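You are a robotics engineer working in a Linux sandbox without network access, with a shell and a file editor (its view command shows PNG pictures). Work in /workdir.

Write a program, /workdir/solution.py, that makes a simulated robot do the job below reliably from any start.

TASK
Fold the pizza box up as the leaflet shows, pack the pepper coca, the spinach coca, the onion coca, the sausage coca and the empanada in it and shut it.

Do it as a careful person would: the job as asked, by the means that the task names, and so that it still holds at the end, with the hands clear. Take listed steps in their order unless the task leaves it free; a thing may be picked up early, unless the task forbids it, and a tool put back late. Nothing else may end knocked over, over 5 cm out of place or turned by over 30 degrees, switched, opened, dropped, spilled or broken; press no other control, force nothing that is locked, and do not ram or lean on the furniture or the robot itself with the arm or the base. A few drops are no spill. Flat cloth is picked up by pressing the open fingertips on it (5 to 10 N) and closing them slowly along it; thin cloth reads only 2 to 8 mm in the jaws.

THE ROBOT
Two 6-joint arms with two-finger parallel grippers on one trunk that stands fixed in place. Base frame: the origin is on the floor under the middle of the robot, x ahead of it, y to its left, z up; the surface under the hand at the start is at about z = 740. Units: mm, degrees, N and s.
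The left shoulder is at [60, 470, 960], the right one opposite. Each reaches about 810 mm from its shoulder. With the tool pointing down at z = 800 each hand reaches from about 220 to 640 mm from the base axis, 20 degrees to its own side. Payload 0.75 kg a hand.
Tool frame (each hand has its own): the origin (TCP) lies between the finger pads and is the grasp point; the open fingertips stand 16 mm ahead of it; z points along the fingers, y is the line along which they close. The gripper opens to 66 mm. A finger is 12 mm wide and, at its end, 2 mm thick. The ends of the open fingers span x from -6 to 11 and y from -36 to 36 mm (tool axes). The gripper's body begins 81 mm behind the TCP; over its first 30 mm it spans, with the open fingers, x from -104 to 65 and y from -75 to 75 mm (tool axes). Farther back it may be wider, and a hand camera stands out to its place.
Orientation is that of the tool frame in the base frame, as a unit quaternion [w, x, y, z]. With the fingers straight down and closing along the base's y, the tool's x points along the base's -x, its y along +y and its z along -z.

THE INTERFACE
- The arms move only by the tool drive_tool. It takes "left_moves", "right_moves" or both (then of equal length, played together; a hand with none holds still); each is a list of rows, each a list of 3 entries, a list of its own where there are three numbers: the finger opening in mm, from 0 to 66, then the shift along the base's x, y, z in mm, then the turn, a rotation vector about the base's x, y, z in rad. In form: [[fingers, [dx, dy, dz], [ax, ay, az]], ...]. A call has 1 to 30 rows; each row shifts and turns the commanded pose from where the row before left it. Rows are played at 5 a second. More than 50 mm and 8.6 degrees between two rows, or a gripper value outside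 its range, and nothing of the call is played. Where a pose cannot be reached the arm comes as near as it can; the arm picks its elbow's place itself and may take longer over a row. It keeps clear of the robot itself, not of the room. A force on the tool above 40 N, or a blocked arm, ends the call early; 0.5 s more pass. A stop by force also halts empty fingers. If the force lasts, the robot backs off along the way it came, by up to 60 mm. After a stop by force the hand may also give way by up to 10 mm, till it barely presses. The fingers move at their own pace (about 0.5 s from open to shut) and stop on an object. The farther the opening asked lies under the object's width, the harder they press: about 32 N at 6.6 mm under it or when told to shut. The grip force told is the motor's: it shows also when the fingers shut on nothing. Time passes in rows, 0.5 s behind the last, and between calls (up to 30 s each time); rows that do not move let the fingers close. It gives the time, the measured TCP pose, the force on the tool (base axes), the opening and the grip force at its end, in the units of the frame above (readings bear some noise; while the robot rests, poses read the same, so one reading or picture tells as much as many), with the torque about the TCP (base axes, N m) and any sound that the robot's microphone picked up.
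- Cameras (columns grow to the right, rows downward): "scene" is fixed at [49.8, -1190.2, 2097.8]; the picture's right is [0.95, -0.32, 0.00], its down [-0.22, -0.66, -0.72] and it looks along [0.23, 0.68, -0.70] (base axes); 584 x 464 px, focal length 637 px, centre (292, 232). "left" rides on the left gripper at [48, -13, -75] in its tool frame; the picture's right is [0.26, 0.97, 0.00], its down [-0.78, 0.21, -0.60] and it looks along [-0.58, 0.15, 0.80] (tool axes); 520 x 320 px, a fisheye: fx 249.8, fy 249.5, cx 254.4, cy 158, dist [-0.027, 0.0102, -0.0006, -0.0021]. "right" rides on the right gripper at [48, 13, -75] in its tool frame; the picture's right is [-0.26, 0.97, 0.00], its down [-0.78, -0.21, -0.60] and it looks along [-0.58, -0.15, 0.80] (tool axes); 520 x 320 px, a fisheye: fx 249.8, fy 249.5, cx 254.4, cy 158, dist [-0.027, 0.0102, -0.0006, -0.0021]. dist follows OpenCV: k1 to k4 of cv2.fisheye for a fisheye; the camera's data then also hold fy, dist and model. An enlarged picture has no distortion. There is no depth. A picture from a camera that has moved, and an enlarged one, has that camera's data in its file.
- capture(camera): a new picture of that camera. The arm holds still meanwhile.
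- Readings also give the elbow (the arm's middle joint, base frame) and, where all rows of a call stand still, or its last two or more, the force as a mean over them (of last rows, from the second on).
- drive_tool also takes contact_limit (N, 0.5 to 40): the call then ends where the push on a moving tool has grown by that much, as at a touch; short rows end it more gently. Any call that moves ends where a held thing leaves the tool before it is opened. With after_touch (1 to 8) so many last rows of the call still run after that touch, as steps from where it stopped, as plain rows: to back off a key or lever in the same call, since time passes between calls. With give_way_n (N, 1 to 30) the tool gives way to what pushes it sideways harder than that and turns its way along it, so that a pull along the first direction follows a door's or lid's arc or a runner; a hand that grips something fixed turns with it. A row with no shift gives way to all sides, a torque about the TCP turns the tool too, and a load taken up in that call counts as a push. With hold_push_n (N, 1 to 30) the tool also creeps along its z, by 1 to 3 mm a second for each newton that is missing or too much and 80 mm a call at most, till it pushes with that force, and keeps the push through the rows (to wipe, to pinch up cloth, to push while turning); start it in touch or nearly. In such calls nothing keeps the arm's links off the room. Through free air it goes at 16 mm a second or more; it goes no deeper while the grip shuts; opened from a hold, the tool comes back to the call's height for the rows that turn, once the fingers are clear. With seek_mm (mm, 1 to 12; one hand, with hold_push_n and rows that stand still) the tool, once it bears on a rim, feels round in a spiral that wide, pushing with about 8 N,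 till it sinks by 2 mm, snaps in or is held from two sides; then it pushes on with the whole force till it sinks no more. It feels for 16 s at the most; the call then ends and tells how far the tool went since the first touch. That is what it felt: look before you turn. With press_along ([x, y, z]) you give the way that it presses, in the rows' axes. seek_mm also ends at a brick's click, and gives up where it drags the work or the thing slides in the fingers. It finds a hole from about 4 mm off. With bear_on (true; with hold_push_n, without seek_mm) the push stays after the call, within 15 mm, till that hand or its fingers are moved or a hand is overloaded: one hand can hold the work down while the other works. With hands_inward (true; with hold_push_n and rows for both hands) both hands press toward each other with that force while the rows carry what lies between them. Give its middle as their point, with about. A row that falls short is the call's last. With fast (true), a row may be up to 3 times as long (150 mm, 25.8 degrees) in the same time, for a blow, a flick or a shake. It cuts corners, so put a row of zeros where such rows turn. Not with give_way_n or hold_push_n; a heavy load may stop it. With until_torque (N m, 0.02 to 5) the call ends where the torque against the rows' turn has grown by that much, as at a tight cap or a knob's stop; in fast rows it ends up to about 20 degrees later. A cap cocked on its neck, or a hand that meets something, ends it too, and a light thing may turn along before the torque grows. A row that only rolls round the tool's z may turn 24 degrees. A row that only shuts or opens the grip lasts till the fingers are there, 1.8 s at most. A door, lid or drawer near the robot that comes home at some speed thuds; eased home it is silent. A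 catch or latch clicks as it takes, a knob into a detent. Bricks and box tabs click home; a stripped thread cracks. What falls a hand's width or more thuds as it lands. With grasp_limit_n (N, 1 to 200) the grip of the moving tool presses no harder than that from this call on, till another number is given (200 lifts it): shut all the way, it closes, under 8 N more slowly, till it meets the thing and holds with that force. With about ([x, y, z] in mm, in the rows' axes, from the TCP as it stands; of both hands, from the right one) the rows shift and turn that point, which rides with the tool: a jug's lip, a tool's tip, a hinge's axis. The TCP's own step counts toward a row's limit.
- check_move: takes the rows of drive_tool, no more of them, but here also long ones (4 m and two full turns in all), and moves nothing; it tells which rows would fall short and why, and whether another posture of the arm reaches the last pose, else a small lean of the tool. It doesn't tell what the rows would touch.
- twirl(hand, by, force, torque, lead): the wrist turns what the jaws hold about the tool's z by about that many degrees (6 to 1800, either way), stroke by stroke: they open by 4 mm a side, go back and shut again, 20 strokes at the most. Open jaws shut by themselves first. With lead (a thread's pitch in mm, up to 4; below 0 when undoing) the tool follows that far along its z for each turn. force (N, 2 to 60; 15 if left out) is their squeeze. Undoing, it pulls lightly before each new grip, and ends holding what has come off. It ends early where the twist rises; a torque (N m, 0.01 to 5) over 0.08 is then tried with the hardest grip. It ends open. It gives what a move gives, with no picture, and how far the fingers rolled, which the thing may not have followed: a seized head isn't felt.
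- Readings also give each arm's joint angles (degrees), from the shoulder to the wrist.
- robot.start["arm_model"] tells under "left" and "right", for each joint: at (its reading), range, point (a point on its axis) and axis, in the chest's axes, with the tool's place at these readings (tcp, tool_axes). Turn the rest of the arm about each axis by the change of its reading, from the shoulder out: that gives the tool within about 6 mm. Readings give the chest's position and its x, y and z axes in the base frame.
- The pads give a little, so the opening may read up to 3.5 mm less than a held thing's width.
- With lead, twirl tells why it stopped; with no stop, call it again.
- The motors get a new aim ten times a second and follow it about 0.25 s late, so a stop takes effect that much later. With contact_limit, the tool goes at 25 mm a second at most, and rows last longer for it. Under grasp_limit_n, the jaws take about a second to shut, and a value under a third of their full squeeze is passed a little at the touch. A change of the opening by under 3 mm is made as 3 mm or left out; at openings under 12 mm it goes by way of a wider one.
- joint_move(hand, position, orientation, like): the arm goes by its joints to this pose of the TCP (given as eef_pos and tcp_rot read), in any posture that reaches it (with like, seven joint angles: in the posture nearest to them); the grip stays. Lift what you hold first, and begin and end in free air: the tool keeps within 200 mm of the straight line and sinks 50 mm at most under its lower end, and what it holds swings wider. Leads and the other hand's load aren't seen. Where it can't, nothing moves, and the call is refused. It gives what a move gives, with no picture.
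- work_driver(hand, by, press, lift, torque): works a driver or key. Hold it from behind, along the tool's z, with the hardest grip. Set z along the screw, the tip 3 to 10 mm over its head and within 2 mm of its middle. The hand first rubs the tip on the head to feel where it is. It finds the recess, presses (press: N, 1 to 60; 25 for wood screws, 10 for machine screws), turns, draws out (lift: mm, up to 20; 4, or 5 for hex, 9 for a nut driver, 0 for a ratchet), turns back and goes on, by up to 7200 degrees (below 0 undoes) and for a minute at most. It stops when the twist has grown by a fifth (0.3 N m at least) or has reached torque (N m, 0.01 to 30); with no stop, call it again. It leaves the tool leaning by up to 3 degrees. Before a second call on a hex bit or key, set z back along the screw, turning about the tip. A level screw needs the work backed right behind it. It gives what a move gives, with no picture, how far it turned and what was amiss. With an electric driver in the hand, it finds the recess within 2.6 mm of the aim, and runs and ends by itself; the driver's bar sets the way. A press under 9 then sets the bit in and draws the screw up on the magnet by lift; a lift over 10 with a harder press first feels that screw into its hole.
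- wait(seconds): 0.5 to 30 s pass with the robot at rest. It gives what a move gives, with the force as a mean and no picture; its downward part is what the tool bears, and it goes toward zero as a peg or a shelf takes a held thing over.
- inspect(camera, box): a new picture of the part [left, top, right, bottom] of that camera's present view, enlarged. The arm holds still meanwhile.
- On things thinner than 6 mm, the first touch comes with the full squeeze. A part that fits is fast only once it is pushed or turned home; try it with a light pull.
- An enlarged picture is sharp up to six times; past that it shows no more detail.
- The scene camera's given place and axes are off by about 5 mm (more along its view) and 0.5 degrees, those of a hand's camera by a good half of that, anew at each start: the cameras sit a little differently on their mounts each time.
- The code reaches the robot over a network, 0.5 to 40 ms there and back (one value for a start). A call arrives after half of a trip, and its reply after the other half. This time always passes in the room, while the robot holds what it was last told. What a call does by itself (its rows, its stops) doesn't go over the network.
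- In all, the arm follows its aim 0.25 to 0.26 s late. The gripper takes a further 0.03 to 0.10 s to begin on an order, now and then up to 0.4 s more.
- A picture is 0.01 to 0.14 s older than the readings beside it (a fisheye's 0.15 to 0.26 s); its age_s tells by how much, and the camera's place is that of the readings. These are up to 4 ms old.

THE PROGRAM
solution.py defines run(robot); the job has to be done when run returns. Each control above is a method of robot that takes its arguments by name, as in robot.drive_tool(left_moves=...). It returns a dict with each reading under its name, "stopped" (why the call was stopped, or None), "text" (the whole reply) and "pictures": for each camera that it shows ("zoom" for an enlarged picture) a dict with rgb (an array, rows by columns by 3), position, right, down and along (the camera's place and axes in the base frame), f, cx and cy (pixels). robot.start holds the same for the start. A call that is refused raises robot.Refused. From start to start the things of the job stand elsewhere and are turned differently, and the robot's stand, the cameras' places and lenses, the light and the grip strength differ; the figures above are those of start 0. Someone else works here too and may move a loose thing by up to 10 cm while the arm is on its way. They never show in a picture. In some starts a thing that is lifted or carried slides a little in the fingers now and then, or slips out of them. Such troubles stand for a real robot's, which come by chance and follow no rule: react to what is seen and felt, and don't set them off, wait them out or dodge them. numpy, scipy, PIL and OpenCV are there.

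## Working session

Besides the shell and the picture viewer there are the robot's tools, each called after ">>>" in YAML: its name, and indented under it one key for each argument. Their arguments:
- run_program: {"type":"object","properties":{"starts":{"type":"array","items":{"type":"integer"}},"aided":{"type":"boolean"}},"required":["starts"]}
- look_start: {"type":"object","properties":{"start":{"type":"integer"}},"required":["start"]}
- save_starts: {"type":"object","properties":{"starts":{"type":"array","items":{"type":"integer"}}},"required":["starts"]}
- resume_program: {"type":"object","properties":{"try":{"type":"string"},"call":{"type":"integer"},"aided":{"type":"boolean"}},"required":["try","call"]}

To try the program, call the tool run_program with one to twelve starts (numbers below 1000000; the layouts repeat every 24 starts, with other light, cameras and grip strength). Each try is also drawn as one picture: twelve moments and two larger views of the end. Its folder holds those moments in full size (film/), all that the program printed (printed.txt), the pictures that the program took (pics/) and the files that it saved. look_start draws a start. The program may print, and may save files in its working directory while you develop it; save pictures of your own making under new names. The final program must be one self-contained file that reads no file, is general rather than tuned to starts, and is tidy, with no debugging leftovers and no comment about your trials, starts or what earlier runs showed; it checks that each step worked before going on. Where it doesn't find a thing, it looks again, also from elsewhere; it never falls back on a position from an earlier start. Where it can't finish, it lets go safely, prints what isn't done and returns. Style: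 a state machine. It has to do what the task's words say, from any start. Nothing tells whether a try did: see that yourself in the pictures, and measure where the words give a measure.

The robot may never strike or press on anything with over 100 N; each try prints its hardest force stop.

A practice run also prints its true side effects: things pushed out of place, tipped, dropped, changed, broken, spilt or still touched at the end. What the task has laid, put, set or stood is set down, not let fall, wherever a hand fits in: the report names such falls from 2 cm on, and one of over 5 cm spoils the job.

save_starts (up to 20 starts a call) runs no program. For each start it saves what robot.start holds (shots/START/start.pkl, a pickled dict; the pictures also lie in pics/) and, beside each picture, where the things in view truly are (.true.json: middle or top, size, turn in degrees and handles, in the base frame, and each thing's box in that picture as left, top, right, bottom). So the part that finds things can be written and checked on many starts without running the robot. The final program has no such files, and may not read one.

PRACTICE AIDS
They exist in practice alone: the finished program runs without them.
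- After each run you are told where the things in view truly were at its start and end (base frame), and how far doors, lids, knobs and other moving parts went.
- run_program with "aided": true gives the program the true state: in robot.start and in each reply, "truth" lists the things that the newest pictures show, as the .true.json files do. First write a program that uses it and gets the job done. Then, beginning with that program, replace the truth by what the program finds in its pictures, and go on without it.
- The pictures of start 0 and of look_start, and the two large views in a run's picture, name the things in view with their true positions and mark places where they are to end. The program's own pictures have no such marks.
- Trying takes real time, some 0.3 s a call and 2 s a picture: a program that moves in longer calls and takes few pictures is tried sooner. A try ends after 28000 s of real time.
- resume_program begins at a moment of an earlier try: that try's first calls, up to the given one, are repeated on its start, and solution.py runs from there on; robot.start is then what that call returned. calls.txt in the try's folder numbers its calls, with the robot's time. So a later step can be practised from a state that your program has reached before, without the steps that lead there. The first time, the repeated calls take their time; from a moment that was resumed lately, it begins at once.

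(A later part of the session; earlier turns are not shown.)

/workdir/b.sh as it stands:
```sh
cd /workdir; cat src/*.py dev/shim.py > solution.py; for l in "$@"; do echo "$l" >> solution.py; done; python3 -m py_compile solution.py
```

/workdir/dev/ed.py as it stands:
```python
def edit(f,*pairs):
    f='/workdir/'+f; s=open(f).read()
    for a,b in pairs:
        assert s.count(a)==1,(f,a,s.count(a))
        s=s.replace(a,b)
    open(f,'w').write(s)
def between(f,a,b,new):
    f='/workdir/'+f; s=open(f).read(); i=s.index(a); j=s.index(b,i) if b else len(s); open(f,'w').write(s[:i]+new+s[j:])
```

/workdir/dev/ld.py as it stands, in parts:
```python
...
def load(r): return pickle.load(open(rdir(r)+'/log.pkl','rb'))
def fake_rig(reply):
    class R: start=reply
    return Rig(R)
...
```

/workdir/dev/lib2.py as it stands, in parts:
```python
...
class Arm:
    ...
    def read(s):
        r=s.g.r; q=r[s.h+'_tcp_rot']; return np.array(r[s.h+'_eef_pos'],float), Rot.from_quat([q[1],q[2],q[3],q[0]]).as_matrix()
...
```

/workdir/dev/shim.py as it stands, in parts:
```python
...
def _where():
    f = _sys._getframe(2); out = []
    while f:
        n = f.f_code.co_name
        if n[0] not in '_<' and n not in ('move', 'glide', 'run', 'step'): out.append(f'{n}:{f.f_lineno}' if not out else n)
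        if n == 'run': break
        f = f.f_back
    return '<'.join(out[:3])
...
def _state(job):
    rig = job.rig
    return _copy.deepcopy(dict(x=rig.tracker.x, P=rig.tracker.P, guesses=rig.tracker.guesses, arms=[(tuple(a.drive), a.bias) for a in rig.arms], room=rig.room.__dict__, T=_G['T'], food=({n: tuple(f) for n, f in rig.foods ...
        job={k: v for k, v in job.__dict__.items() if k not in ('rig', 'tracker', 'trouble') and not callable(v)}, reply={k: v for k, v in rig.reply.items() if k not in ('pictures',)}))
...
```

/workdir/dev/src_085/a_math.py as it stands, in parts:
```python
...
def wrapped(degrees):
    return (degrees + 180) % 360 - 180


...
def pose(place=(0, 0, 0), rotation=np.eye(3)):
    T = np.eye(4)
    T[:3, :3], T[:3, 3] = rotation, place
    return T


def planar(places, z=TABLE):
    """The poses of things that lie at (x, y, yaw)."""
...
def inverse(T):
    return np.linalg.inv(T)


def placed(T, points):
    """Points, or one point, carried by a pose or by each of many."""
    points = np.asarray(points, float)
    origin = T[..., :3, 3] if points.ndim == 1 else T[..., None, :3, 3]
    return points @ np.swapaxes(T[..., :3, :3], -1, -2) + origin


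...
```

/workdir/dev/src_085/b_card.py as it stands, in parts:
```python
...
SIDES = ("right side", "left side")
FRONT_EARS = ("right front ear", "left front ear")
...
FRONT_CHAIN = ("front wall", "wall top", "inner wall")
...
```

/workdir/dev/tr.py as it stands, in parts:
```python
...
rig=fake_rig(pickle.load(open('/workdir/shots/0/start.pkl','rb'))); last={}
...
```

```bash
cd /workdir && for s in 11 13 20; do ls -la runs/085_start$s | head -12; ls runs/085_start$s/pics | wc -l; tail -c 600 runs/085_start$s/printed.txt; tail -3 runs/085_start$s/calls.txt | cut -c1-200; done; dmesg 2>/dev/null | tail -5; free -m
```

```text
total 180
drwxr-xr-x   4 agent agent   4096 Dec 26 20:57 .
drwxr-xr-x 123 agent agent   4096 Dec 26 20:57 ..
drwxr-xr-x   2 agent agent  32768 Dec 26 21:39 .link
drwxr-xr-x   2 agent agent   4096 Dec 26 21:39 pics
-rw-r--r--   1 agent agent      0 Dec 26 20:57 printed.txt
-rw-r--r--   1 agent agent 134744 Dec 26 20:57 solution.py
152
total 191388
drwxr-xr-x   4 agent agent      4096 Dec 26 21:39 .
drwxr-xr-x 123 agent agent      4096 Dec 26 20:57 ..
drwxr-xr-x   2 agent agent     32768 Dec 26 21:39 .link
-rw-r--r--   1 agent agent   4425293 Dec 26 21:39 log.pkl
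-rw-r--r--   1 agent agent 191365120 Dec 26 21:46 marks.pkl
drwxr-xr-x   2 agent agent      4096 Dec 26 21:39 pics
-rw-r--r--   1 agent agent       140 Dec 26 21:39 printed.txt
-rw-r--r--   1 agent agent    134744 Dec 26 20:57 solution.py
148
Not done: the front, the tabs, the wings, the flap, raising the lid, packing, shutting the lid (rolling the front did not work in 6 tries).
total 1404
drwxr-xr-x   4 agent agent    4096 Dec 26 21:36 .
drwxr-xr-x 123 agent agent    4096 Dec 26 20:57 ..
-rw-r--r--   1 agent agent   10487 Jan  1  1970 calls.txt
drwxr-xr-x   2 agent agent    4096 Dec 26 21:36 film
-rw-r--r--   1 agent agent 1263851 Jan  1  1970 film.png
drwxr-xr-x   2 agent agent   12288 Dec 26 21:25 pics
-rw-r--r--   1 agent agent       0 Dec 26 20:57 printed.txt
-rw-r--r--   1 agent agent  134744 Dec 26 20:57 solution.py
190
472 1151.5 s drive_tool
473 1153.7 s drive_tool
474 1158.9 s drive_tool
               total        used        free      shared  buff/cache   available
Mem:            3984         312        3581          13         320        3672
Swap:              0           0           0tail: cannot open 'runs/085_start11/calls.txt' for reading: No such file or directory
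tail: cannot open 'runs/085_start13/calls.txt' for reading: No such file or directory
```

```bash
cd /workdir && for s in 6 9 10 15 22; do echo "# $s"; sed 's/  */ /g;s/\[ /[/g' runs/085_start$s/say.txt | sed 's/ err\[.*//; s/fold_//g' | cut -c1-120; done
```

```text
# 6
0 layout 6
29 survey>sides 415 163 148 
47 sides>sides 416 167 148 RS=11
59 sides>sides 393 81 158
77 sides>sides 391 91 152 LS=6
95 sides>sides 388 99 145 LS=10
118 sides>sides 395 91 142 RS=89 RFE=-35~10(-13) RBE=-35~10(-13)
139 sides>sides 397 94 142 RFE=-13(-14) RBE=-35~10(-15)
162 sides>sides 399 94 142 RS=97 RFE=-41 RBE=-35~10(-42)
190 sides>sides 399 96 140 LS=97 LFE=-41 LBE=-35~10(-42)
190 sides>ears 399 96 140 LBE=-35~10(-42)
206 ears>ears 398 96 140 RS=96~2(91) RFE=85 RBE=-35~10(-41) LBE=-35~10(-41)
209 NOFIT 209 look:1273<sight<take
209 EXC the box is not where it was
213 recover>ears 398 96 140 RS=92 RBE=-43 LBE=-40
223 ears>ears 397 199 157 RS=93
239 ears>ears 399 198 157 LS=93(91) LFE=87
254 ears>ears 398 201 157 RBE=96
271 ears>ears 399 202 157 LBE=97
271 ears>front 399 202 157
282 front>front 387 161 180
314 HEARD call:1174<pull_down<squeeze click, click
318 front>front 391 160 180 FW=90 WT=84~2(80) IW=96~2(99) RS=92 RFE=90 LFE=90
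318 front>lock_front 391 160 180 WT=84~2(80)
318 lock_front>wings 391 160 180 WT=84~2(80)
339 wings>wings 387 157 182 WT=84~2(80)
360 wings>wings 385 157 183 RW=8(12)
379 wings>wings 383 156 181 LW=5
401 wings>wings 394 161 174 LW=8
412 wings>wings 408 160 172 RS=93(92)
419 SHORT call:1174<find_table left ould meet the robot's body; short by 8.0 mm and 1.0 degrees)
433 wings>wings 408 159 172 RW=44
452 wings>wings 408 160 172 RW=104
464 wings>wings 389 160 180 RS=94(91)
474 wings>wings 390 160 181
492 wings>wings 390 159 180 LW=103
492 wings>flap 390 159 180
514 flap>flap 394 159 179 LF=14
533 flap>flap 394 159 179 LF=58
533 flap>raise_lid 394 159 179
539 NOFIT 539 look:1273<sight
539 EXC the box is not where it was
548 recover>raise_lid 393 160 180
554 NOFIT 554 look:1273<sight
554 EXC the box is not where it was
563 recover>raise_lid 394 160 179
585 raise_lid>raise_lid 394 161 180 BW=20
585 raise_lid>pack 394 161 180
585 pack>find_foods 394 161 180
591 find_foods>pack 394 161 180
602 pack>pack 342 41 188 RS=90(92)
614 NOFIT 614 look:2332<carry
624 pack>pack 342 41 188
645 pack>pack 341 42 188
658 NOFIT 658 look:2332<carry
668 pack>pack 342 41 188
689 pack>pack 343 40 188
708 pack>pack 342 42 188
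708 pack>check_tray 342 42 188
711 check_tray>shut 342 42 188
754 shut>shut 342 43 188 WT=80~2(85) BW=87 L=91 LF=85(89) RBE=90 LW=104(125) LBE=90
754 shut>finish 342 43 188 WT=80~2(85) LF=85(89) LW=104(125)
755 finish>None 342 43 188 WT=80~2(85) LF=85(89)
755 end 22:00 real 3728s cpu 154s sim 2056s
# 9
0 layout 9
29 survey>sides 378 81 153 
46 sides>sides 379 87 153 RS=9
63 sides>sides 371 93 149 LS=4
81 sides>sides 369 108 142 LS=8(10)
104 sides>sides 367 102 141 RS=96 RFE=-40 RBE=-35~10(-40) LS=10
133 sides>sides 369 102 141 LS=86 LFE=-7 LBE=-11(-9)
157 sides>sides 370 105 142 LS=89 LFE=-16 LBE=-18
184 sides>sides 369 108 142 RBE=-35~10(-40) LS=97 LFE=-39(-41) LBE=-35~10(-41)
184 sides>ears 369 108 142 RBE=-35~10(-40) LBE=-35~10(-41)
196 ears>ears 405 196 148 RS=93 RBE=-39 LFE=-40 LBE=-35~10(-41)
211 ears>ears 403 197 148 RFE=86 LBE=-35~10(-41)
227 ears>ears 404 196 148 LS=94(92) LFE=94(87) LBE=-35~10(-41)
239 ears>ears 387 214 155 LFE=94(87)
250 ears>ears 388 202 157 LFE=94(87)
268 ears>ears 389 201 157 RBE=99(97) LBE=-40~5
272 ears>ears 389 202 157 
288 ears>ears 386 205 157 LFE=93(87) LBE=97
288 ears>front 386 205 157 LFE=93(87)
309 front>front 382 207 157 RS=83 LS=84 LFE=93(87)
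320 front>front 409 158 173 RS=93 LFE=93(87)
349 HEARD call:1174<pull_down<squeeze click, click
353 NOFIT 353 look:1273<inspect<perform
355 front>front 412 157 173 FW=90 WT=84~2(79) IW=96~2(100) RS=92 RFE=90 LFE=90
355 front>lock_front 412 157 173 WT=84~2(79) IW=96~2(100)
355 lock_front>wings 412 157 173 WT=84~2(79) IW=96~2(100)
377 wings>wings 412 159 175 WT=83~2(79) IW=96~2(100) RW=5(10)
398 wings>wings 411 160 175 WT=82~2(79) IW=96~2(100) RW=11(17) LS=87(92)
417 wings>wings 409 160 170 LS=88(92) LW=3
439 wings>wings 422 163 162 LW=11
451 wings>wings 439 160 164 IW=96~2(100) RS=93(92)
472 wings>wings 440 159 164 RW=104
485 wings>wings 441 140 165 IW=96~2(100)
505 wings>wings 442 141 165 LW=104
505 wings>flap 442 141 165 
516 STOP call:1174 row 2 (right): at 41 N (the read
531 recover>flap 443 145 165 IW=96~3(100)
553 flap>flap 448 150 165 LF=12
572 flap>flap 447 151 165 LF=54
572 flap>raise_lid 447 151 165 
592 raise_lid>raise_lid 447 156 166 BW=23
592 raise_lid>pack 447 156 166 
592 pack>find_foods 447 156 166 
626 find_foods>pack 447 156 166 
637 pack>pack 339 64 180 IW=96~3(100)
656 pack>pack 338 63 180 IW=96~3(100)
668 NOFIT 668 look:2332<carry
678 pack>pack 337 64 180 IW=96~3(100)
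699 pack>pack 338 64 180 IW=96~3(100)
721 pack>pack 337 61 181 IW=96~3(100)
741 pack>pack 338 61 181 IW=96~3(100)
741 pack>check_tray 338 61 181 IW=96~3(100)
744 check_tray>shut 338 61 181 IW=96~3(100)
783 shut>shut 337 67 180 BW=88 L=93 LF=85 RBE=90 LBE=90
783 shut>finish 337 67 180 
784 finish>None 337 67 180 IW=96~3(99)
784 end 21:59 real 3678s cpu 164s sim 1986s
# 10
0 layout 10
29 survey>sides 420 109 172 
46 sides>sides 426 128 178 RS=9
61 sides>sides 415 128 180 LS=4
79 sides>sides 399 124 185 LS=14
101 sides>sides 405 125 187 RS=89 RFE=-14 RBE=-35~10(-14)
121 sides>sides 408 123 185 RS=95 RFE=-35~10
147 sides>sides 408 126 186 LS=96 LFE=-41(-42) LBE=-35~10(-42)
147 sides>ears 408 126 186 LBE=-35~10(-42)
159 ears>ears 389 200 157 RS=93 LBE=-35~10(-42)
174 ears>ears 388 201 158 RFE=88 LBE=-35~10(-42)
189 ears>ears 389 199 157 LS=93 LFE=87 LBE=-35~10(-42)
204 ears>ears 388 200 158 RBE=97
208 ears>ears 389 200 158 LBE=-41
224 ears>ears 389 200 157 LBE=98
224 ears>front 389 200 157 
235 front>front 408 144 173 
263 HEARD call:1174<squeeze click, click
266 front>front 414 142 173 FW=89 WT=84~2(80) IW=96~2(99) RS=92 RFE=90 LFE=90
266 front>lock_front 414 142 173 WT=84~2(80)
266 lock_front>wings 414 142 173 WT=84~2(80)
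291 wings>wings 409 142 176 WT=83~2(80) RW=3(6)
313 wings>wings 408 142 177 RW=12(16)
334 wings>wings 402 139 175 LW=6
357 wings>wings 403 139 169 LW=13
369 wings>wings 410 139 172 RS=92
388 wings>wings 408 139 172 RW=105
400 wings>wings 430 122 173 
410 wings>wings 429 122 173 
420 wings>wings 410 157 179 
439 wings>wings 410 156 178 LW=104
439 wings>flap 410 156 178 
456 STOP call:1174 row 2 (right): at 40 N (the read
468 recover>flap 412 166 178 LF=8
486 flap>flap 413 166 178 LF=57
486 flap>raise_lid 413 166 178 
492 NOFIT 492 look:1273<sight
492 EXC the box is not where it was
499 recover>raise_lid 413 166 178 WT=85(81) IW=102(98)
504 NOFIT 504 look:1273<sight
504 EXC the box is not where it was
509 recover>raise_lid 413 166 178 WT=85~2(81)
530 raise_lid>raise_lid 414 166 179 WT=85~2(81) IW=102~2(98) BW=21
530 raise_lid>pack 414 166 179 WT=85~2(81) IW=102~2(98)
530 pack>find_foods 414 166 179 WT=85~2(81) IW=102~2(98)
536 find_foods>pack 414 166 179 WT=85~2(81) IW=102~2(98)
547 pack>pack 328 60 180 WT=85~2(81) IW=102~2(98)
567 pack>pack 328 61 181 WT=85~2(81) IW=102~2(98)
579 NOFIT 579 look:2332<carry
589 pack>pack 327 61 181 WT=85~2(81) IW=102~2(98) RFE=93(90)
610 pack>pack 327 62 181 WT=85~2(81) IW=102~2(98) RFE=94(90)
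632 pack>pack 328 60 181 WT=85~2(81) IW=102~2(98) RFE=94(90)
652 pack>pack 329 59 181 WT=85~2(81) IW=102~2(98)
652 pack>check_tray 329 59 181 WT=85~2(81) IW=102~2(98)
655 check_tray>shut 329 59 181 WT=85~2(81) IW=102~2(98) RFE=94(90)
695 shut>shut 326 65 180 BW=87 L=91 LF=85(89) RBE=90 LW=104(129) LBE=90
695 shut>finish 326 65 180 LF=85(89) LW=104(129)
696 finish>None 326 65 180 IW=102~2(96) LF=85(89) RFE=94(90)
696 end 21:54 real 3465s cpu 152s sim 1794s
# 15
0 layout 15
29 survey>sides 398 47 163
38 STOP call:1174 row 2 (left): at 40 N (the readi
42 recover>sides 403 45 163
56 STOP call:1174 row 2 (left): at 40 N (the readi
60 recover>sides 405 45 162 RS=5
77 sides>sides 406 45 161 RS=16
94 sides>sides 402 48 158 LS=8
117 sides>sides 408 41 156 RS=88(91) RFE=-23~4 RBE=-35~10(-23)
139 sides>sides 410 41 154 RS=97 RFE=-41 RBE=-35~10(-41)
166 sides>sides 410 41 153 LS=88 LFE=-7(-13) LBE=-35~10(-13)
192 sides>sides 411 42 153 LS=96 LFE=-42 LBE=-43
192 sides>ears 411 42 153
208 ears>ears 408 41 153 RS=94(92) RFE=86 RBE=-35~10(-41)
219 ears>ears 396 100 157 RS=93 RBE=-41~3
236 ears>ears 395 99 158 LS=97(92) LFE=86
238 ears>ears 395 100 158 LS=94(92)
253 ears>ears 397 103 158 RBE=99
265 ears>ears 388 41 158
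281 ears>ears 389 39 157 LS=92 LBE=96
281 ears>front 389 39 157
303 front>front 391 41 157 RS=84 LS=84(85)
345 front>front 391 33 156 FW=51 WT=36~2(38) IW=69~2 LS=92 LFE=86~2(90)
356 front>front 391 34 156 RS=92
388 front>front 392 31 156 FW=53 RFE=86~2(89) LS=91 LFE=86~2(90)
422 front>front 393 30 156 RFE=86~2(90) LFE=86~2(90)
455 front>front 393 30 157 RFE=86~2(89) LFE=86~2(89)
487 front>front 394 28 157 RFE=86~2(89) LFE=86~2(90)
520 front>front 393 28 158 RFE=86~2(89) LFE=86~2(89)
520 STUCK rolling the front did not work in 6 tries
521 give_up>None 393 28 158 RFE=86~2(89)
521 end 21:49 real 3211s cpu 114s sim 1425s
# 22
0 layout 22
29 survey>sides 343 -9 156 
33 SHORT call:1174 left ould meet the robot's body; short by 5.0 mm and 1.0 degrees)
48 sides>sides 345 -9 155 RS=5(9)
63 STOP call:1174 row 2 (left): at 40 N (the readi
67 recover>sides 344 -10 154 RS=18
85 sides>sides 325 16 148 LS=6
98 STOP call:1174 row 2 (right): at 40 N (the read
103 recover>sides 314 24 142 LS=9
109 NOFIT 109 look:1273<sight
109 EXC the box is not where it was
113 recover>sides 315 29 142 
118 NOFIT 118 look:1273<sight
118 EXC the box is not where it was
122 recover>sides 317 33 141
127 NOFIT 127 look:1273<sight
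127 EXC the box is not where it was
131 recover>sides 319 35 141 
136 NOFIT 136 look:1273<sight
136 EXC the box is not where it was
140 recover>sides 318 35 141 
146 NOFIT 146 look:1273<sight
146 EXC the box is not where it was
160 recover>sides 321 38 141 
171 STOP call:1174<bend_over row 5 (left): at 40 N (the readi
185 recover>sides 336 28 137 RS=21 RBE=-35~10(-1)
196 STOP call:1174<bend_over row 4 (left): at 40 N (the readi
210 recover>sides 347 14 134 RS=23 RBE=-35~10(-1)
210 STUCK folding the right side did not work in 7 tries
211 give_up>None 347 14 134 
211 end 21:07 real 606s cpu 24s sim 397s
```

```bash
cd /workdir && python3 - <<'EOF'
exec(open('/workdir/dev/ed.py').read())
edit('dev/shim.py',("    return _copy.deepcopy(dict(x=rig.tracker.x,","    return dict(room=dict(rig.room.__dict__)) | _copy.deepcopy(dict(x=rig.tracker.x,"),("room=rig.room.__dict__, T=_G['T'],","T=_G['T'],"),
("if n[0] not in '_<' and n not in ('move', 'glide', 'run', 'step'):","if n[0] not in '_<' and n not in ('move', 'glide', 'run', 'step', 'call'):"))
EOF
cat dev/ld.py; python3 dev/tr.py 085_start7 299 341 FW,WT,IW,RS,LS,RFE,LFE | cut -c1-230; ls -la runs/085*/marks.pkl | awk '{print $5}' | head -3
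```

```text
import pickle,glob,json,sys,time
exec(''.join(open(f).read() for f in sorted(glob.glob('/workdir/src/*.py'))))
np.set_printoptions(precision=1,suppress=True,linewidth=200)
def rdir(r): return f'/workdir/runs/{r}' if glob.glob(f'/workdir/runs/{r}') else sorted(glob.glob(f'/workdir/runs/{r}*'))[-1] if not r.startswith('/') else r
def load(r): return pickle.load(open(rdir(r)+'/log.pkl','rb'))
def fake_rig(reply):
    class R: start=reply
    return Rig(R)
def short(n): return ''.join(w[0] for w in n.split()).upper().replace('LW','W') if n!='lid' else 'L'
def picfiles(r): return sorted(glob.glob(rdir(r)+'/pics/*.png'))
def picdata(f):
    d=json.load(open(f[:-4]+'.json')); d=d.get('camera',d) if isinstance(d.get('camera'),dict) else d; d['rgb']=cv2.imread(f)[...,::-1].copy(); return d
def pictures(r):
    "all looks of a run as (record, Picture); also the pictures that were not fitted, by file"
    L,K=load(r); rig=fake_rig(pickle.load(open('/workdir/shots/0/start.pkl','rb'))); out=[]
    F=[(f,np.array(json.load(open(f[:-4]+'.json'))['position'])) for f in picfiles(r)]
    for k in K:
        arm=rig.arms[k['arm']=='right']; pos=(arm.linkage.pose(k['joints'])@k['mount'])[:3,3]
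        c=[f for f,p in F if length(p-pos)<.06 and k['arm'] in f[-10:]]
        if not c: continue
        f=min(c,key=lambda f:abs(int(f.split('/')[-1].split('_')[0])-k['n']*1.2)); p=Picture(picdata(f),arm); p.joints,p.mount=k['joints'],k['mount']; p.clear=np.unpackbits(k['clear']).reshape(p.clear.shape); p.file=f; out.append((k,p))
    return out
def overlay(p,tr,scale=1):
    im=p.rgb[...,::-1].copy(); im[p.clear==0]//=2; cam=inverse(planar(tr.place))@tr.camera(p); im=cv2.resize(im,None,fx=scale,fy=scale,interpolation=cv2.INTER_CUBIC)
    pts,ac,ix=SOLID.edges(tr.angles,cam[:3,3],p.pixel); px=p.project(placed(inverse(cam),pts)); e,f=p.find_edges(unit(pts-cam[:3,3])@cam[:3,:3],ac@cam[:3,:3],2)
    for q,ok,s in zip(px,f&(abs(e)<1.1),p.shows(px)):
        if s: cv2.circle(im,tuple(np.rint(((q+.5)*scale-.5)*16).astype(int)),12,(0,255,0) if ok else (0,0,255),-1,cv2.LINE_AA,4)
    return im
def tracker_at(x,P=None):
    t=Tracker(); t.x=x.copy()
    if P is not None: t.P=P.copy()
    return t
def mont(ims,cols,f='/workdir/view/m.png'):
    ims=list(ims); ims+=[ims[0]*0]*(-len(ims)%cols); cv2.imwrite(f,np.vstack([np.hstack(ims[i:i+cols]) for i in range(0,len(ims),cols)]))
def captures(r,first=0):
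    "(log entry, Picture, camera, rig) for each capture of a run"
    L,K=load(r); rig=fake_rig(pickle.load(open('/workdir/shots/0/start.pkl','rb'))); F=[f for f in picfiles(r) if not f.split('/')[-1].startswith('000')]
    C=[l for l in L if l['what']=='capture']; F=F[-len(C):]; i=0; foods={}
    for l in L:
        if 'left_eef_pos' in l['r']: rig.reply=l['r']
        if l['what']!='capture': continue
        f=F[i]; i+=1
        if l['n']<first: continue
        rig.tracker.x=l['x'].copy(); arm=rig.arms['right' in f[-10:]]; p=Picture(picdata(f),arm); p.file=f; cam=rig.tracker.camera(p)
        p.hide(cam,hand_parts(arm.pose,arm.width)[:2]); yield l,p,cam,rig
299 call:1174 t848 box 392 38 157 RS=92 LS=92 RFE=93 FW=-0 WT=0 IW=-0 LFE=87
301 call:1174 t850 box 392 38 157 RS=92 LS=92 RFE=93 FW=-0 WT=0 IW=-0 LFE=87 |r [-99 59 64] miss[0 0 0] ff[0 0 0] F[-1 0 2] w30 G0
302 call:1174 t851 box 392 38 157 RS=92 LS=92 RFE=93 FW=-0 WT=0 IW=-0 LFE=87 |r [-99 58 63] miss[0 0 0] ff[0 0 0] F[3 8 1] w30 G0
303 call:1174 t852 box 392 38 157 RS=92 LS=92 RFE=93 FW=-0 WT=0 IW=-0 LFE=87 |r [-100 48 31] miss[0 2 -1] ff[0 0 0] F[2 6 1] w30 G0
304 call:1174 t853 box 391 38 157 RS=92 LS=92 RFE=93 FW=0 WT=0 IW=-0 LFE=87 |r [-100 48 31] miss[0 2 -1] ff[0 0 0] F[3 9 1] w2 G33
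305 call:1174 t858 box 391 39 157 LS=92 RFE=93 FW=0 WT=0 IW=-0 LFE=87
307 call:1174 t861 box 391 39 157 LS=92 RFE=93 FW=0 WT=0 IW=-0 LFE=87 |l [2 -187 31] miss[0 0 0] ff[0 0 0] F[7 1 3] w60 G0
308 call:1174 t862 box 391 39 157 LS=92 RFE=93 FW=0 WT=0 IW=-0 LFE=87 |l [0 -187 32] miss[0 0 0] ff[0 0 0] F[6 1 2] w60 G0
309 call:1174 t862 box 391 39 157 LS=92 RFE=93 FW=0 WT=0 IW=-0 LFE=87 |l [-2 -183 22] miss[2 -1 -1] ff[0 0 0] F[4 0 2] w60 G0
310 call:1174 t864 box 389 35 156 /10 LS=82 RFE=93 FW=0 WT=0 IW=-0 LFE=87 |r [-99 51 68] miss[-2 -1 7] ff[0 0 0] F[-1 -2 -5] w2 G33
311 call:1174 t866 box 389 35 157 /10 LS=82 RFE=93 FW=0 WT=0 IW=-0 LFE=87 |l [-1 -160 20] miss[1 0 1] ff[0 0 0] F[-8 -1 -4] w60 G0
312 call:1174 t868 box 389 37 156 LS=92 RFE=93 FW=7 WT=3 IW=2 LFE=87 |r [-100 49 30] miss[0 1 -1] ff[0 0 -14] F[-3 -7 8] w2 G33
313 call:1174 t873 box 388 36 157 LS=92 RFE=93 FW=31 WT=1 IW=1 LFE=89
314 call:1174 t874 box 388 36 157 LS=92 RFE=93 FW=31 WT=1 IW=1 LFE=89
316 call:1174 t876 box 388 36 157 LS=92 RFE=93 FW=31 WT=1 IW=1 LFE=89 |l [-1 -216 75] miss[0 0 0] ff[0 0 0] F[-1 0 2] w30 G0
317 call:1174 t878 box 388 36 157 LS=92 RFE=93 FW=31 WT=1 IW=1 LFE=89 |l [1 -222 40] miss[0 0 0] ff[0 0 0] F[-1 0 2] w30 G0
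318 call:1174 t878 box 388 36 157 LS=92 RFE=93 FW=31 WT=1 IW=1 LFE=89 |l [1 -222 39] miss[0 0 0] ff[0 0 0] F[0 1 2] w30 G0
319 call:1174 t886 box 388 34 157 RS=92 LS=92 RFE=93 FW=90 WT=71 IW=83 LFE=90
320 call:1174 t887 box 388 34 157 RS=92 LS=92 RFE=91 FW=89 WT=73 IW=92 LFE=90 |l [1 -80 9] miss[-1 0 3] ff[0 0 -1] F[-2 2 4] w22 G1
321 call:1174 t888 box 388 33 157 RS=92 LS=92 RFE=90 FW=90 WT=69 IW=111 LFE=90 |l [1 -85 8] miss[-1 3 2] ff[0 0 0] F[5 -3 7] w8 G32
322 call:1174 t890 box 388 33 157 RS=92 LS=92 RFE=90 FW=90 WT=69 IW=111 LFE=90 |l [1 -85 4] miss[-1 3 6] ff[0 0 -9] F[2 0 9] w9 G6
323 call:1174 t892 box 390 34 156 RS=92 LS=92 RFE=90 FW=89 WT=63 IW=108 LFE=90 |l [5 -85 17] miss[-5 -3 7] ff[0 0 0] F[-8 5 -7] w16 G2
324 call:1174 t894 box 390 34 156 RS=92 LS=92 RFE=90 FW=90 WT=65 IW=115 LFE=90 |l [5 -87 17] miss[-5 -1 7] ff[0 0 0] F[-9 5 -7] w8 G33
325 call:1174 t895 box 390 34 156 RS=92 LS=92 RFE=90 FW=90 WT=65 IW=115 LFE=90 |l [6 -87 15] miss[-6 -2 7] ff[0 0 -14] F[-5 3 14] w8 G34
326 call:1174 t897 box 390 34 156 RS=92 LS=92 RFE=90 FW=90 WT=65 IW=114 LFE=90 |l [6 -87 14] miss[-6 -2 7] ff[0 0 -24] F[-11 5 12] w8 G33
327 call:1174 t900 box 389 34 156 RS=92 LS=92 RFE=90 FW=90 WT=65 IW=114 LFE=90 |l [6 -87 14] miss[-6 -1 7] ff[0 0 -9] F[0 4 -3] w9 G6
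328 call:1174 t902 box 390 34 156 RS=92 LS=92 RFE=90 FW=90 WT=61 IW=114 LFE=90 |l [6 -87 18] miss[-6 -2 6] ff[0 0 0] F[-2 1 -6] w12 G3
329 call:1174 t903 box 390 34 156 RS=91 LS=92 RFE=90 FW=90 WT=63 IW=116 LFE=90 |l [5 -88 19] miss[-5 -1 5] ff[0 0 0] F[2 1 0] w8 G33
330 call:1174 t905 box 391 34 155 RS=91 LS=92 RFE=90 FW=90 WT=63 IW=116 LFE=90 |l [4 -87 17] miss[-4 -1 4] ff[0 0 -14] F[-4 2 18] w8 G33
331 call:1174 t907 box 391 34 155 RS=92 LS=92 RFE=90 FW=90 WT=64 IW=116 LFE=90 |l [5 -88 17] miss[-5 -1 5] ff[0 0 -23] F[-10 6 12] w8 G33
332 call:1174 t910 box 390 34 156 RS=92 LS=92 RFE=90 FW=90 WT=64 IW=116 LFE=90 |l [5 -88 17] miss[-5 -1 4] ff[0 0 -9] F[0 1 0] w9 G7
333 call:1174 t911 box 390 34 156 RS=91 LS=92 RFE=90 FW=90 WT=61 IW=111 LFE=90 |l [6 -86 18] miss[-6 -3 5] ff[0 0 0] F[-2 2 -5] w15 G1
334 call:1174 t912 box 391 33 156 RS=91 LS=92 RFE=90 FW=90 WT=63 IW=117 LFE=90 |l [6 -87 19] miss[-6 -1 5] ff[0 0 0] F[-3 2 -1] w8 G33
335 call:1174 t914 box 391 33 156 RS=91 LS=92 RFE=90 FW=90 WT=63 IW=117 LFE=90 |l [6 -87 18] miss[-6 -2 4] ff[0 0 -14] F[0 2 15] w8 G33
336 call:1174 t916 box 390 33 156 RS=91 LS=92 RFE=90 FW=90 WT=64 IW=116 LFE=90 |l [6 -87 17] miss[-6 -2 5] ff[0 0 -24] F[-8 4 16] w8 G33
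337 call:1174 t919 box 391 34 156 RS=91 LS=92 RFE=89 FW=52 WT=38 IW=69 LFE=90
338 call:1174 t922 box 391 34 156 RS=91 LS=92 RFE=89 FW=52 WT=38 IW=69 LFE=90
340 call:1174 t925 box 391 34 156 RS=91 LS=92 RFE=89 WT=38 IW=69 LFE=90
458318844
191365120
287773129
```

```bash
cd /workdir && python3 dev/tr.py 085_start10 250 266 FW,WT,IW,RS,LS,RFE,LFE | cut -c1-230; echo; python3 dev/tr.py 085_start9 338 352 FW,WT,IW,RS,LS,RFE,LFE | cut -c1-230
```

```text
250 call:1174 t761 box 413 143 173 RS=91 RFE=89 FW=32 WT=1 IW=1
252 call:1174 t763 box 413 143 173 RS=91 RFE=89 FW=32 WT=1 IW=1 LFE=89
253 call:1174 t764 box 413 143 173 RS=91 RFE=89 FW=32 WT=1 IW=1 LFE=89 |l [3 -221 39] miss[0 0 0] ff[0 0 0] F[3 1 2] w30 G0
254 call:1174 t765 box 413 143 173 RS=91 RFE=89 FW=32 WT=1 IW=1 LFE=89 |l [-1 -221 39] miss[0 0 0] ff[0 0 0] F[4 0 2] w30 G0
255 call:1174 t772 box 413 143 173 RS=91 RFE=92 FW=90 WT=98 IW=54 LFE=92 LS=91
256 call:1174 t773 box 413 143 173 RS=91 RFE=91 FW=90 WT=97 IW=60 LFE=91 LS=91 |l [0 -80 12] miss[0 0 0] ff[0 0 -1] F[1 1 7] w26 G10
257 call:1174 t774 box 413 143 173 RS=91 RFE=90 FW=90 WT=97 IW=62 LFE=91 LS=91 |l [0 -80 12] miss[0 0 -2] ff[0 0 0] F[2 0 10] w24 G20
258 call:1174 t775 box 413 143 173 RS=91 RFE=90 FW=89 WT=97 IW=62 LFE=90 LS=91 |l [0 -80 12] miss[0 0 -2] ff[0 0 0] F[1 0 8] w24 G19
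259 call:1174 t776 box 413 143 173 RS=91 RFE=90 FW=89 WT=96 IW=63 LFE=90 LS=91 |l [0 -81 12] miss[0 0 -2] ff[0 -4 0] F[0 9 6] w24 G18
260 call:1174 t777 box 413 143 173 RS=91 RFE=90 FW=89 WT=96 IW=64 LFE=90 LS=91 |l [0 -81 12] miss[0 0 -2] ff[0 -4 3] F[-1 9 4] w24 G18
261 call:1174 t779 box 416 145 174 RS=90 RFE=90 FW=89 WT=82 IW=84 LFE=90 LS=91 |l [-1 -87 12] miss[1 5 -2] ff[0 -8 3] F[3 12 7] w20 G19
262 call:1174 t781 box 418 145 174 RS=89 RFE=90 FW=90 WT=73 IW=107 LFE=90 LS=91 |l [-3 -92 13] miss[3 8 -3] ff[0 -8 6] F[2 13 -2] w9 G23
263 call:1174 t783 box 418 145 174 RS=89 RFE=90 FW=90 WT=80 IW=100 LFE=90 LS=91 |l [-3 -91 12] miss[3 8 -2] ff[0 0 -9] F[-4 2 5] w9 G5
264 call:1174 t785 box 418 145 174 RS=89 RFE=90 FW=90 WT=80 IW=99 LFE=90 LS=91
265 call:1174 t788 box 415 145 174 RS=90 RFE=90 FW=90 WT=80 IW=99 LFE=90 LS=91

339 call:1174 t962 box 415 155 172 IW=1 WT=1 RFE=89 FW=34 RS=91 LFE=87
340 call:1174 t963 box 415 155 172 IW=1 WT=1 RFE=89 FW=34 RS=91 LFE=87 |l [2 -222 38] miss[0 0 0] ff[0 0 0] F[4 1 2] w30 G0
341 call:1174 t970 box 415 154 172 IW=53 WT=98 RFE=92 FW=90 RS=91 LS=92 LFE=92
342 call:1174 t972 box 415 154 172 IW=60 WT=98 RFE=92 FW=90 RS=91 LS=92 LFE=92 |l [-2 -80 12] miss[2 0 -1] ff[0 0 -1] F[2 1 9] w25 G9
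343 call:1174 t973 box 415 154 172 IW=72 WT=90 RFE=90 FW=89 RS=91 LS=92 LFE=90 |l [-2 -82 13] miss[2 1 -3] ff[0 0 0] F[4 0 11] w22 G28
344 call:1174 t974 box 415 153 171 IW=110 WT=71 RFE=90 FW=90 RS=91 LS=92 LFE=90 |l [-3 -87 12] miss[3 5 -2] ff[0 0 0] F[1 -1 2] w8 G20
345 call:1174 t976 box 415 153 171 IW=108 WT=72 RFE=90 FW=90 RS=91 LS=92 LFE=90 |l [-3 -87 12] miss[3 5 -2] ff[0 0 -9] F[0 1 9] w8 G19
346 call:1174 t978 box 415 154 172 IW=108 WT=70 RFE=90 FW=90 RS=91 LS=92 LFE=90 |l [0 -89 20] miss[0 0 3] ff[0 0 0] F[-5 4 -4] w15 G1
347 call:1174 t979 box 415 155 172 IW=110 WT=70 RFE=90 FW=90 RS=91 LS=92 LFE=90 |l [2 -89 20] miss[-2 0 3] ff[0 0 0] F[-6 5 -1] w8 G33
348 call:1174 t981 box 415 155 172 IW=110 WT=71 RFE=90 FW=90 RS=91 LS=92 LFE=90 |l [2 -89 20] miss[-2 0 2] ff[0 0 -14] F[1 3 20] w8 G33
349 call:1174 t983 box 415 155 172 IW=101 WT=80 RFE=90 FW=90 RS=91 LS=92 LFE=90 |l [1 -89 19] miss[-1 0 2] ff[0 0 -22] F[-8 5 11] w8 G33
350 call:1174 t986 box 414 156 173 IW=101 WT=80 RFE=90 FW=90 RS=91 LS=92 LFE=90 |l [3 -90 20] miss[-3 1 2] ff[0 0 -9] F[-1 2 0] w9 G7
351 call:1174 t988 box 414 156 173 IW=100 WT=79 RFE=90 FW=90 RS=91 LS=92 LFE=90
352 call:1174 t990 box 415 156 173 IW=100 WT=79 RFE=90 FW=90 RS=91 LS=92 LFE=90
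```

```bash
cd /workdir && cat > dev/slim.py <<'EOF'
import pickle,sys,os
for r in sys.argv[1:]:
    f=f'/workdir/runs/{r}/marks.pkl'
    try: M=pickle.load(open(f,'rb'))
    except Exception as e: print(r,'bad'); os.remove(f); continue
    room=M[max(M)][1]['room']
    for k in M: M[k][1]['room']=room
    pickle.dump(M,open(f,'wb'))
EOF
for s in 2 6 7 9 10 13 15 17 22 23; do python3 dev/slim.py 085_start$s; done; rm -f runs/08[0-4]*/marks.pkl
cat > dev/q6.py <<'EOF'
exec(open('/workdir/dev/ld.py').read())
for d in sorted(sum((glob.glob(f'/workdir/runs/{p}_*') for p in sys.argv[1:]),[])):
    try: L,K=load(d.split('/')[-1])
    except Exception: continue
    n=0
    for i,l in enumerate(L):
        if ('roll' in l['where'].split('<')[0] or l['where'].startswith('call') and l['where'].split('<')[1:2]==['roll']) and 'roll' not in L[i+1]['where']:
            j=i-1
            while 'drive' not in L[j] and j>0: j-=1
            A0,A=L[i-1]['truth'][1],l['truth'][1]; fr=l['truth'][2]
            hold=[a for a in ('left','right') if l['r'][a+'_width']<6]
            rig=fake_rig(l['r']); rig.tracker.x=l['x']; hp=[placed(inverse(rig.box),a.pose[:3,3])[0] for a in rig.arms if a.name in hold]
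            g=lambda A,n:f"{A.get(n,np.nan):.1f}"
            print(d.split('/')[-1],l['n'],'yaw %.0f'%l['truth'][0][2],'held',['R' if u>0 else 'L' for u in hp],'before',*[g(A0,n) for n in SIDES+FRONT_EARS],'after',*[g(A,n)+('' if n in fr else '?') for n in SIDES+FRONT_EARS+FRONT_CHAIN]); n+=1
            if n>=2: break
EOF
python3 dev/q6.py 084 085
```

```text
085_start13 bad
084_start0 264 yaw 171 held ['R'] before 91.0 90.6 90.0 91.4 after 91.0 90.6 89.8 90.0 90.3 97.6 59.6
084_start12 274 yaw 151 held ['L'] before 83.8 91.9 87.8 89.3 after 83.8 91.9 87.6 89.3 77.6 4.9 3.4
084_start12 308 yaw 158 held ['L'] before 84.2 91.9 81.1 88.4 after 87.9 91.7 89.5 89.6 88.6 72.3 90.1
084_start14 268 yaw 0 held ['L'] before 90.4 90.0 91.1 90.0 after 90.4 90.0 89.7 89.7 90.1 97.1 60.6
084_start16 266 yaw 179 held ['R'] before 91.7 87.8 89.6 89.4 after 91.7 87.9 89.6 89.5 88.6 70.5 92.8
084_start16 282 yaw -179 held ['L'] before 87.5 92.0 85.2 88.6 after 89.0 91.7 89.5 89.6 88.7 61.9 101.8
084_start18 252 yaw 165 held ['L'] before 87.7 91.7 89.4 89.6 after 87.8 91.7 89.5 89.6 88.5 70.0 91.7
084_start18 270 yaw 164 held ['L'] before 88.6 92.0 85.3 88.4 after 90.1 91.8 89.5 89.6 88.5 60.5 101.0
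084_start21 336 yaw 178 held ['R'] before 91.1 90.3 89.8 89.8 after 91.2 90.3 89.7 89.7 90.1 97.3 60.3
084_start5 403 yaw 178 held ['R'] before 91.6 87.9 89.6 89.4 after 91.6 88.0 89.6 90.1 89.1 73.3 90.3
084_start5 418 yaw 179 held ['R'] before 91.3 88.3 88.3 85.8 after 91.7 90.9 89.6 89.5 88.4 61.2 100.2
084_start8 383 yaw -175 held ['R'] before 91.7 87.8 89.6 89.4 after 91.7 87.9 89.6 89.5 88.6 66.0 95.9
084_start8 452 yaw -169 held ['R'] before 91.8 88.4 88.5 85.9 after 91.8 92.1 89.5 115.4 85.7 18.2 95.2
085_start10 256 yaw 173 held ['R'] before 90.7 91.1 91.5 91.5 after 90.7 91.1 90.9 91.2 90.1 97.3 60.2
085_start13 316 yaw 158 held ['L'] before 91.6 91.7 90.0 90.0 after 91.6 91.7 90.0 90.0 89.0 69.3 92.9
085_start13 350 yaw 158 held ['L'] before 91.6 92.0 89.3 89.7 after 91.6 91.8 89.6 89.6 88.9 50.1 111.6
085_start15 324 yaw 158 held ['L'] before 87.7 91.7 91.1 90.0 after 87.8 91.7 89.5 90.0 88.7 70.2 94.6
085_start15 367 yaw 157 held ['L'] before 91.9 92.0 88.7 89.6 after 91.6 91.8 89.6 89.6 88.9 57.2 106.6
085_start17 348 yaw 149 held ['L'] before 91.6 91.7 90.1 90.0 after 91.6 91.7 90.1 90.0 88.6 72.9 91.6
085_start17 379 yaw 148 held ['L'] before 91.6 92.0 89.3 89.6 after 91.6 91.8 89.6 89.6 88.6 56.5 105.0
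085_start2 305 yaw 157 held ['L'] before 91.0 91.7 90.4 90.0 after 91.0 91.7 89.6 89.8 88.5 70.5 93.7
085_start2 339 yaw 156 held ['L'] before 90.9 92.0 89.1 89.8 after 90.9 91.8 89.6 89.6 88.8 55.2 107.6
085_start23 299 yaw 157 held ['L'] before 91.7 91.7 93.7 90.1 after 91.7 91.7 91.2 90.1 89.1 68.8 94.8
085_start23 330 yaw 156 held ['L'] before 91.6 92.0 89.5 89.7 after 91.6 91.8 90.3 90.2 88.5 38.1? 104.6
085_start6 303 yaw 179 held ['R'] before 90.3 91.2 91.3 91.5 after 90.4 91.2 90.7 91.2 90.2 97.3 60.1
085_start7 320 yaw 157 held ['L'] before 91.5 91.7 92.8 90.1 after 91.5 91.7 90.6 90.1 88.7 73.0 91.7
085_start7 352 yaw 156 held ['L'] before 91.4 92.0 89.2 89.5 after 91.4 91.8 90.4 90.6 88.7 57.5 105.0
085_start9 342 yaw 172 held ['R'] before 91.4 91.5 92.3 92.4 after 91.3 91.5 91.8 91.9 90.3 97.7 59.5
```

```bash
cd /workdir && cat > dev/q7.py <<'EOF'
"foods in the box frame at the last time seen; grips"
exec(open('/workdir/dev/ld.py').read())
for r in sys.argv[1:]:
    L,K=load(r); last={}
    for l in L:
        b=l['truth'][0]
        for n,t in l['foods'].items(): last[n]=(l['n'],placed(inverse(planar(b[:3])),t['centre']),wrapped(2*(t['yaw']-b[2]))/2,t)
    print(r,'; '.join(f"{n[:3]} {k} {p.round().astype(int)} {y:.0f}" for n,(k,p,y,t) in last.items()))
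    G=[(l['n'],l['where'].split('<')[:2],a,l['r'][a+'_width'],l['r'][a+'_grip_force']) for l in L if 'time' in l['r'] for a in ('left','right') if l['foods'] and 30<l['r'][a+'_width']<60 and l['r'][a+'_grip_force']>1 and l['n']>L[-1]['n']-160]
    print(' '.join(f"{g[0]}:{g[3]:.0f}/{g[4]:.1f}" for g in G))
print(t)
EOF
python3 dev/q7.py 085_start6 085_start9 085_start10; python3 dev/tr.py 085_start9 745 783 BW,L,LF,RW,LW | cut -c1-200 | sed 's/call:1174//' | tail -28
```

```text
085_start6 pep 755 [ -5 -28  13] -90; spi 755 [-63 -32  12] 0; oni 755 [ 54 -33  13] 0; sau 755 [-33  34  13] 89; emp 755 [33 40 13] 89
609:50/2.2 610:50/2.7 611:50/2.2 612:50/2.3 613:50/1.6 615:50/1.9 617:50/2.4 618:50/2.0 619:50/2.2 632:41/2.5 633:40/2.5 634:40/2.3 635:40/2.6 636:40/1.8 638:40/2.6 639:40/2.9 640:40/1.9 653:41/2.5 654:41/2.7 655:41/2.7 656:41/2.7 657:41/2.5 659:41/2.7 661:41/2.5 662:41/2.1 663:41/1.9 676:40/2.9 677:40/3.1 678:40/2.6 679:40/2.4 680:40/2.5 682:40/2.6 683:40/2.7 684:40/2.2 696:41/2.6 697:41/2.9 698:41/3.0 699:41/2.8 701:41/2.6 702:41/2.6 703:41/2.6
085_start9 pep 784 [  8 -30  13] -88; spi 784 [ 58 -29  23] 2; oni 784 [-44 -30   8] 2; sau 784 [33 35 13] -90; emp 784 [-32  41  13] -90
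644:40/2.7 645:40/3.4 646:40/3.1 647:40/3.0 649:40/2.6 650:40/2.7 651:40/2.6 663:40/3.1 664:40/3.1 665:40/3.5 666:40/3.1 667:40/2.8 669:40/2.8 671:40/3.0 672:40/2.9 673:40/3.3 686:41/2.3 687:41/2.5 688:41/2.6 689:41/1.7 690:41/2.2 692:41/2.3 693:41/2.0 694:41/1.8 708:40/2.8 709:40/3.5 710:40/3.7 711:40/2.2 712:40/3.0 714:40/3.3 715:40/2.5 716:40/3.1 728:41/1.8 729:41/2.8 730:41/2.4 731:41/2.7 732:41/2.0 734:41/2.3 735:41/2.2 736:41/1.9
085_start10 pep 696 [  2 -27  13] -89; spi 696 [ 56 -30  13] 0; oni 696 [-61 -32  13] 0; sau 696 [33 35 13] -90; emp 696 [-32  38  13] -90
554:41/2.7 555:41/2.2 556:41/2.7 557:41/2.7 558:41/3.3 560:41/2.5 561:41/2.6 562:41/2.1 574:41/2.3 575:41/2.5 576:41/2.0 577:41/2.2 578:41/2.5 580:41/2.5 582:41/2.3 583:41/2.3 584:41/2.4 597:41/2.6 598:41/2.7 599:41/2.0 600:41/2.6 601:41/2.5 603:41/2.9 604:41/2.5 605:41/1.9 619:41/2.2 620:41/2.3 621:41/2.8 622:41/2.7 623:41/2.4 625:41/2.4 626:41/2.4 627:41/2.0 639:41/2.4 640:41/1.9 641:41/2.4 642:41/3.2 643:41/2.2 645:41/2.3 646:41/2.3 647:41/2.1 660:44/1.5
{'name': 'empanada', 'centre': [358.0, 30.0, 753.0], 'size': [56.0, 46.0, 20.0], 'yaw': -90.0, 'tilt': 0, 'foot_top_z': [743.0, 763.0]}
754  t1902 box 338 63 -180 BW=91 L=63 LW=103 LF=54 |r [-1 18 94] miss[1 -4 8] ff[0 -2 -1] F[3 6 3] w44 G0
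755  t1904 box 338 63 -180 BW=91 L=63 RW=103 LW=103 LF=54
756  t1908 box 338 63 -180 BW=91 L=63 RW=103 LW=103 LF=54
758  t1910 box 338 64 -180 BW=91 L=63 RW=103 LW=103 LF=54
759  t1912 box 338 64 -180 BW=91 L=63 RW=103 LW=103 LF=54
760  t1914 box 338 64 -180 BW=91 L=66 RW=103 LW=103 LF=54 |l [0 -53 119] miss[0 -1 -2] ff[0 0 -1] F[0 0 4] w66 G0
761  t1917 box 338 64 -180 BW=91 L=66 RW=103 LF=54 |r [0 124 36] miss[0 0 0] ff[0 0 0] F[3 3 3] w44 G0
762  t1918 box 338 64 -180 BW=91 L=66 RW=103 LF=54 |r [0 105 38] miss[0 0 0] ff[0 0 0] F[3 4 2] w44 G0
763  t1919 box 338 64 -180 BW=91 L=66 RW=103 LF=54 |r [-2 98 36] miss[2 -1 2] ff[0 0 0] F[4 4 2] w44 G0
764  t1921 box 338 64 -180 BW=91 L=69 RW=103 LF=63 |l [0 -54 107] miss[0 0 -1] ff[0 1 -2] F[-1 -3 4] w66 G0 |r [-2 97 36] miss[2 0 3] ff[0 -1 0] F[3 5 2] w44 G0
765  t1922 box 338 64 -180 BW=91 L=69 RW=103 LF=70 |l [0 -53 104] miss[0 0 0] ff[0 2 -2] F[3 -6 3] w66 G0 |r [-3 96 35] miss[3 1 3] ff[0 -2 0] F[1 5 4] w44 G0
766  t1922 box 338 64 -180 BW=91 L=70 RW=103 LF=79 |l [0 -51 101] miss[0 -1 -1] ff[0 2 -2] F[0 -5 3] w66 G0 |r [-3 96 35] miss[3 1 3] ff[0 -2 0] F[0 5 1] w44 G0
767  t1923 box 338 64 -180 BW=91 L=70 RW=103 LF=85 |l [0 -50 98] miss[0 0 1] ff[0 3 -2] F[2 -8 3] w66 G1 |r [-3 96 36] miss[3 1 2] ff[0 -3 0] F[0 5 2] w44 G0
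768  t1924 box 338 64 -180 BW=90 L=71 RW=103 LF=91 |l [0 -48 95] miss[0 1 -1] ff[0 3 -2] F[2 -9 3] w66 G0 |r [-3 96 35] miss[3 1 3] ff[0 -3 0] F[0 6 0] w44 G0
769  t1925 box 338 64 -180 BW=90 L=71 RW=103 LF=100 |l [0 -45 95] miss[0 -1 -1] ff[0 3 -2] F[3 -9 3] w66 G0 |r [-3 97 35] miss[3 1 3] ff[0 -3 0] F[1 7 1] w44 G0
770  t1926 box 337 65 -180 BW=90 L=72 RW=103 LF=104 |l [0 -44 95] miss[0 0 -1] ff[0 4 -2] F[2 -10 2] w66 G0 |r [-2 96 36] miss[2 2 2] ff[0 -4 0] F[1 7 3] w44 G0
771  t1927 box 337 65 -180 BW=90 L=72 RW=103 LF=110 |l [0 -42 94] miss[0 0 -1] ff[0 4 -2] F[1 -8 3] w66 G0 |r [-2 96 36] miss[2 2 2] ff[0 -4 0] F[1 8 2] w44 G0
772  t1928 box 336 65 -180 BW=89 L=75 RW=103 LF=114 |l [1 -42 87] miss[-1 -2 -3] ff[0 4 -2] F[-2 -5 3] w66 G0 |r [-2 96 36] miss[2 2 2] ff[0 -4 0] F[2 8 2] w44 G0
773  t1929 box 336 66 -179 BW=89 L=78 LF=116 |l [2 -43 78] miss[-2 -2 -2] ff[0 4 -2] F[0 -6 3] w66 G0 |r [-2 96 36] miss[2 2 2] ff[0 -4 0] F[2 9 2] w44 G0
774  t1930 box 336 66 -180 BW=89 L=80 LF=114 |l [2 -44 72] miss[-2 -2 -3] ff[0 4 -2] F[-1 -4 3] w66 G1 |r [-2 96 36] miss[2 2 2] ff[0 -4 0] F[1 9 3] w44 G0
775  t1933 box 336 66 -180 BW=88 L=82 LW=103 LF=93 |r [-2 96 35] miss[2 1 4] ff[0 0 0] F[3 3 2] w44 G0
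776  t1934 box 336 66 -180 BW=88 L=82 RW=103 LF=93
777  t1938 box 336 66 -180 BW=89 L=90 LF=89 |l [0 -38 62] miss[0 4 -1] ff[0 0 -10] F[2 -2 17] w65 G0
778  t1968 box 336 67 -180 BW=90 L=92 LF=88
779  t1970 box 336 67 -180 BW=88 L=93 LW=103 LF=87
780  t1971 box 336 67 -180 BW=88 L=94 LF=86 |r [0 137 66] miss[0 0 0] ff[0 0 0] F[-4 -4 -5] w44 G0
781  t1978 box 336 67 -180 BW=88 L=94 RW=103 LW=103 LF=86
782  t1980 box 336 67 -180 BW=88 L=94 RW=103 LW=103 LF=86
```

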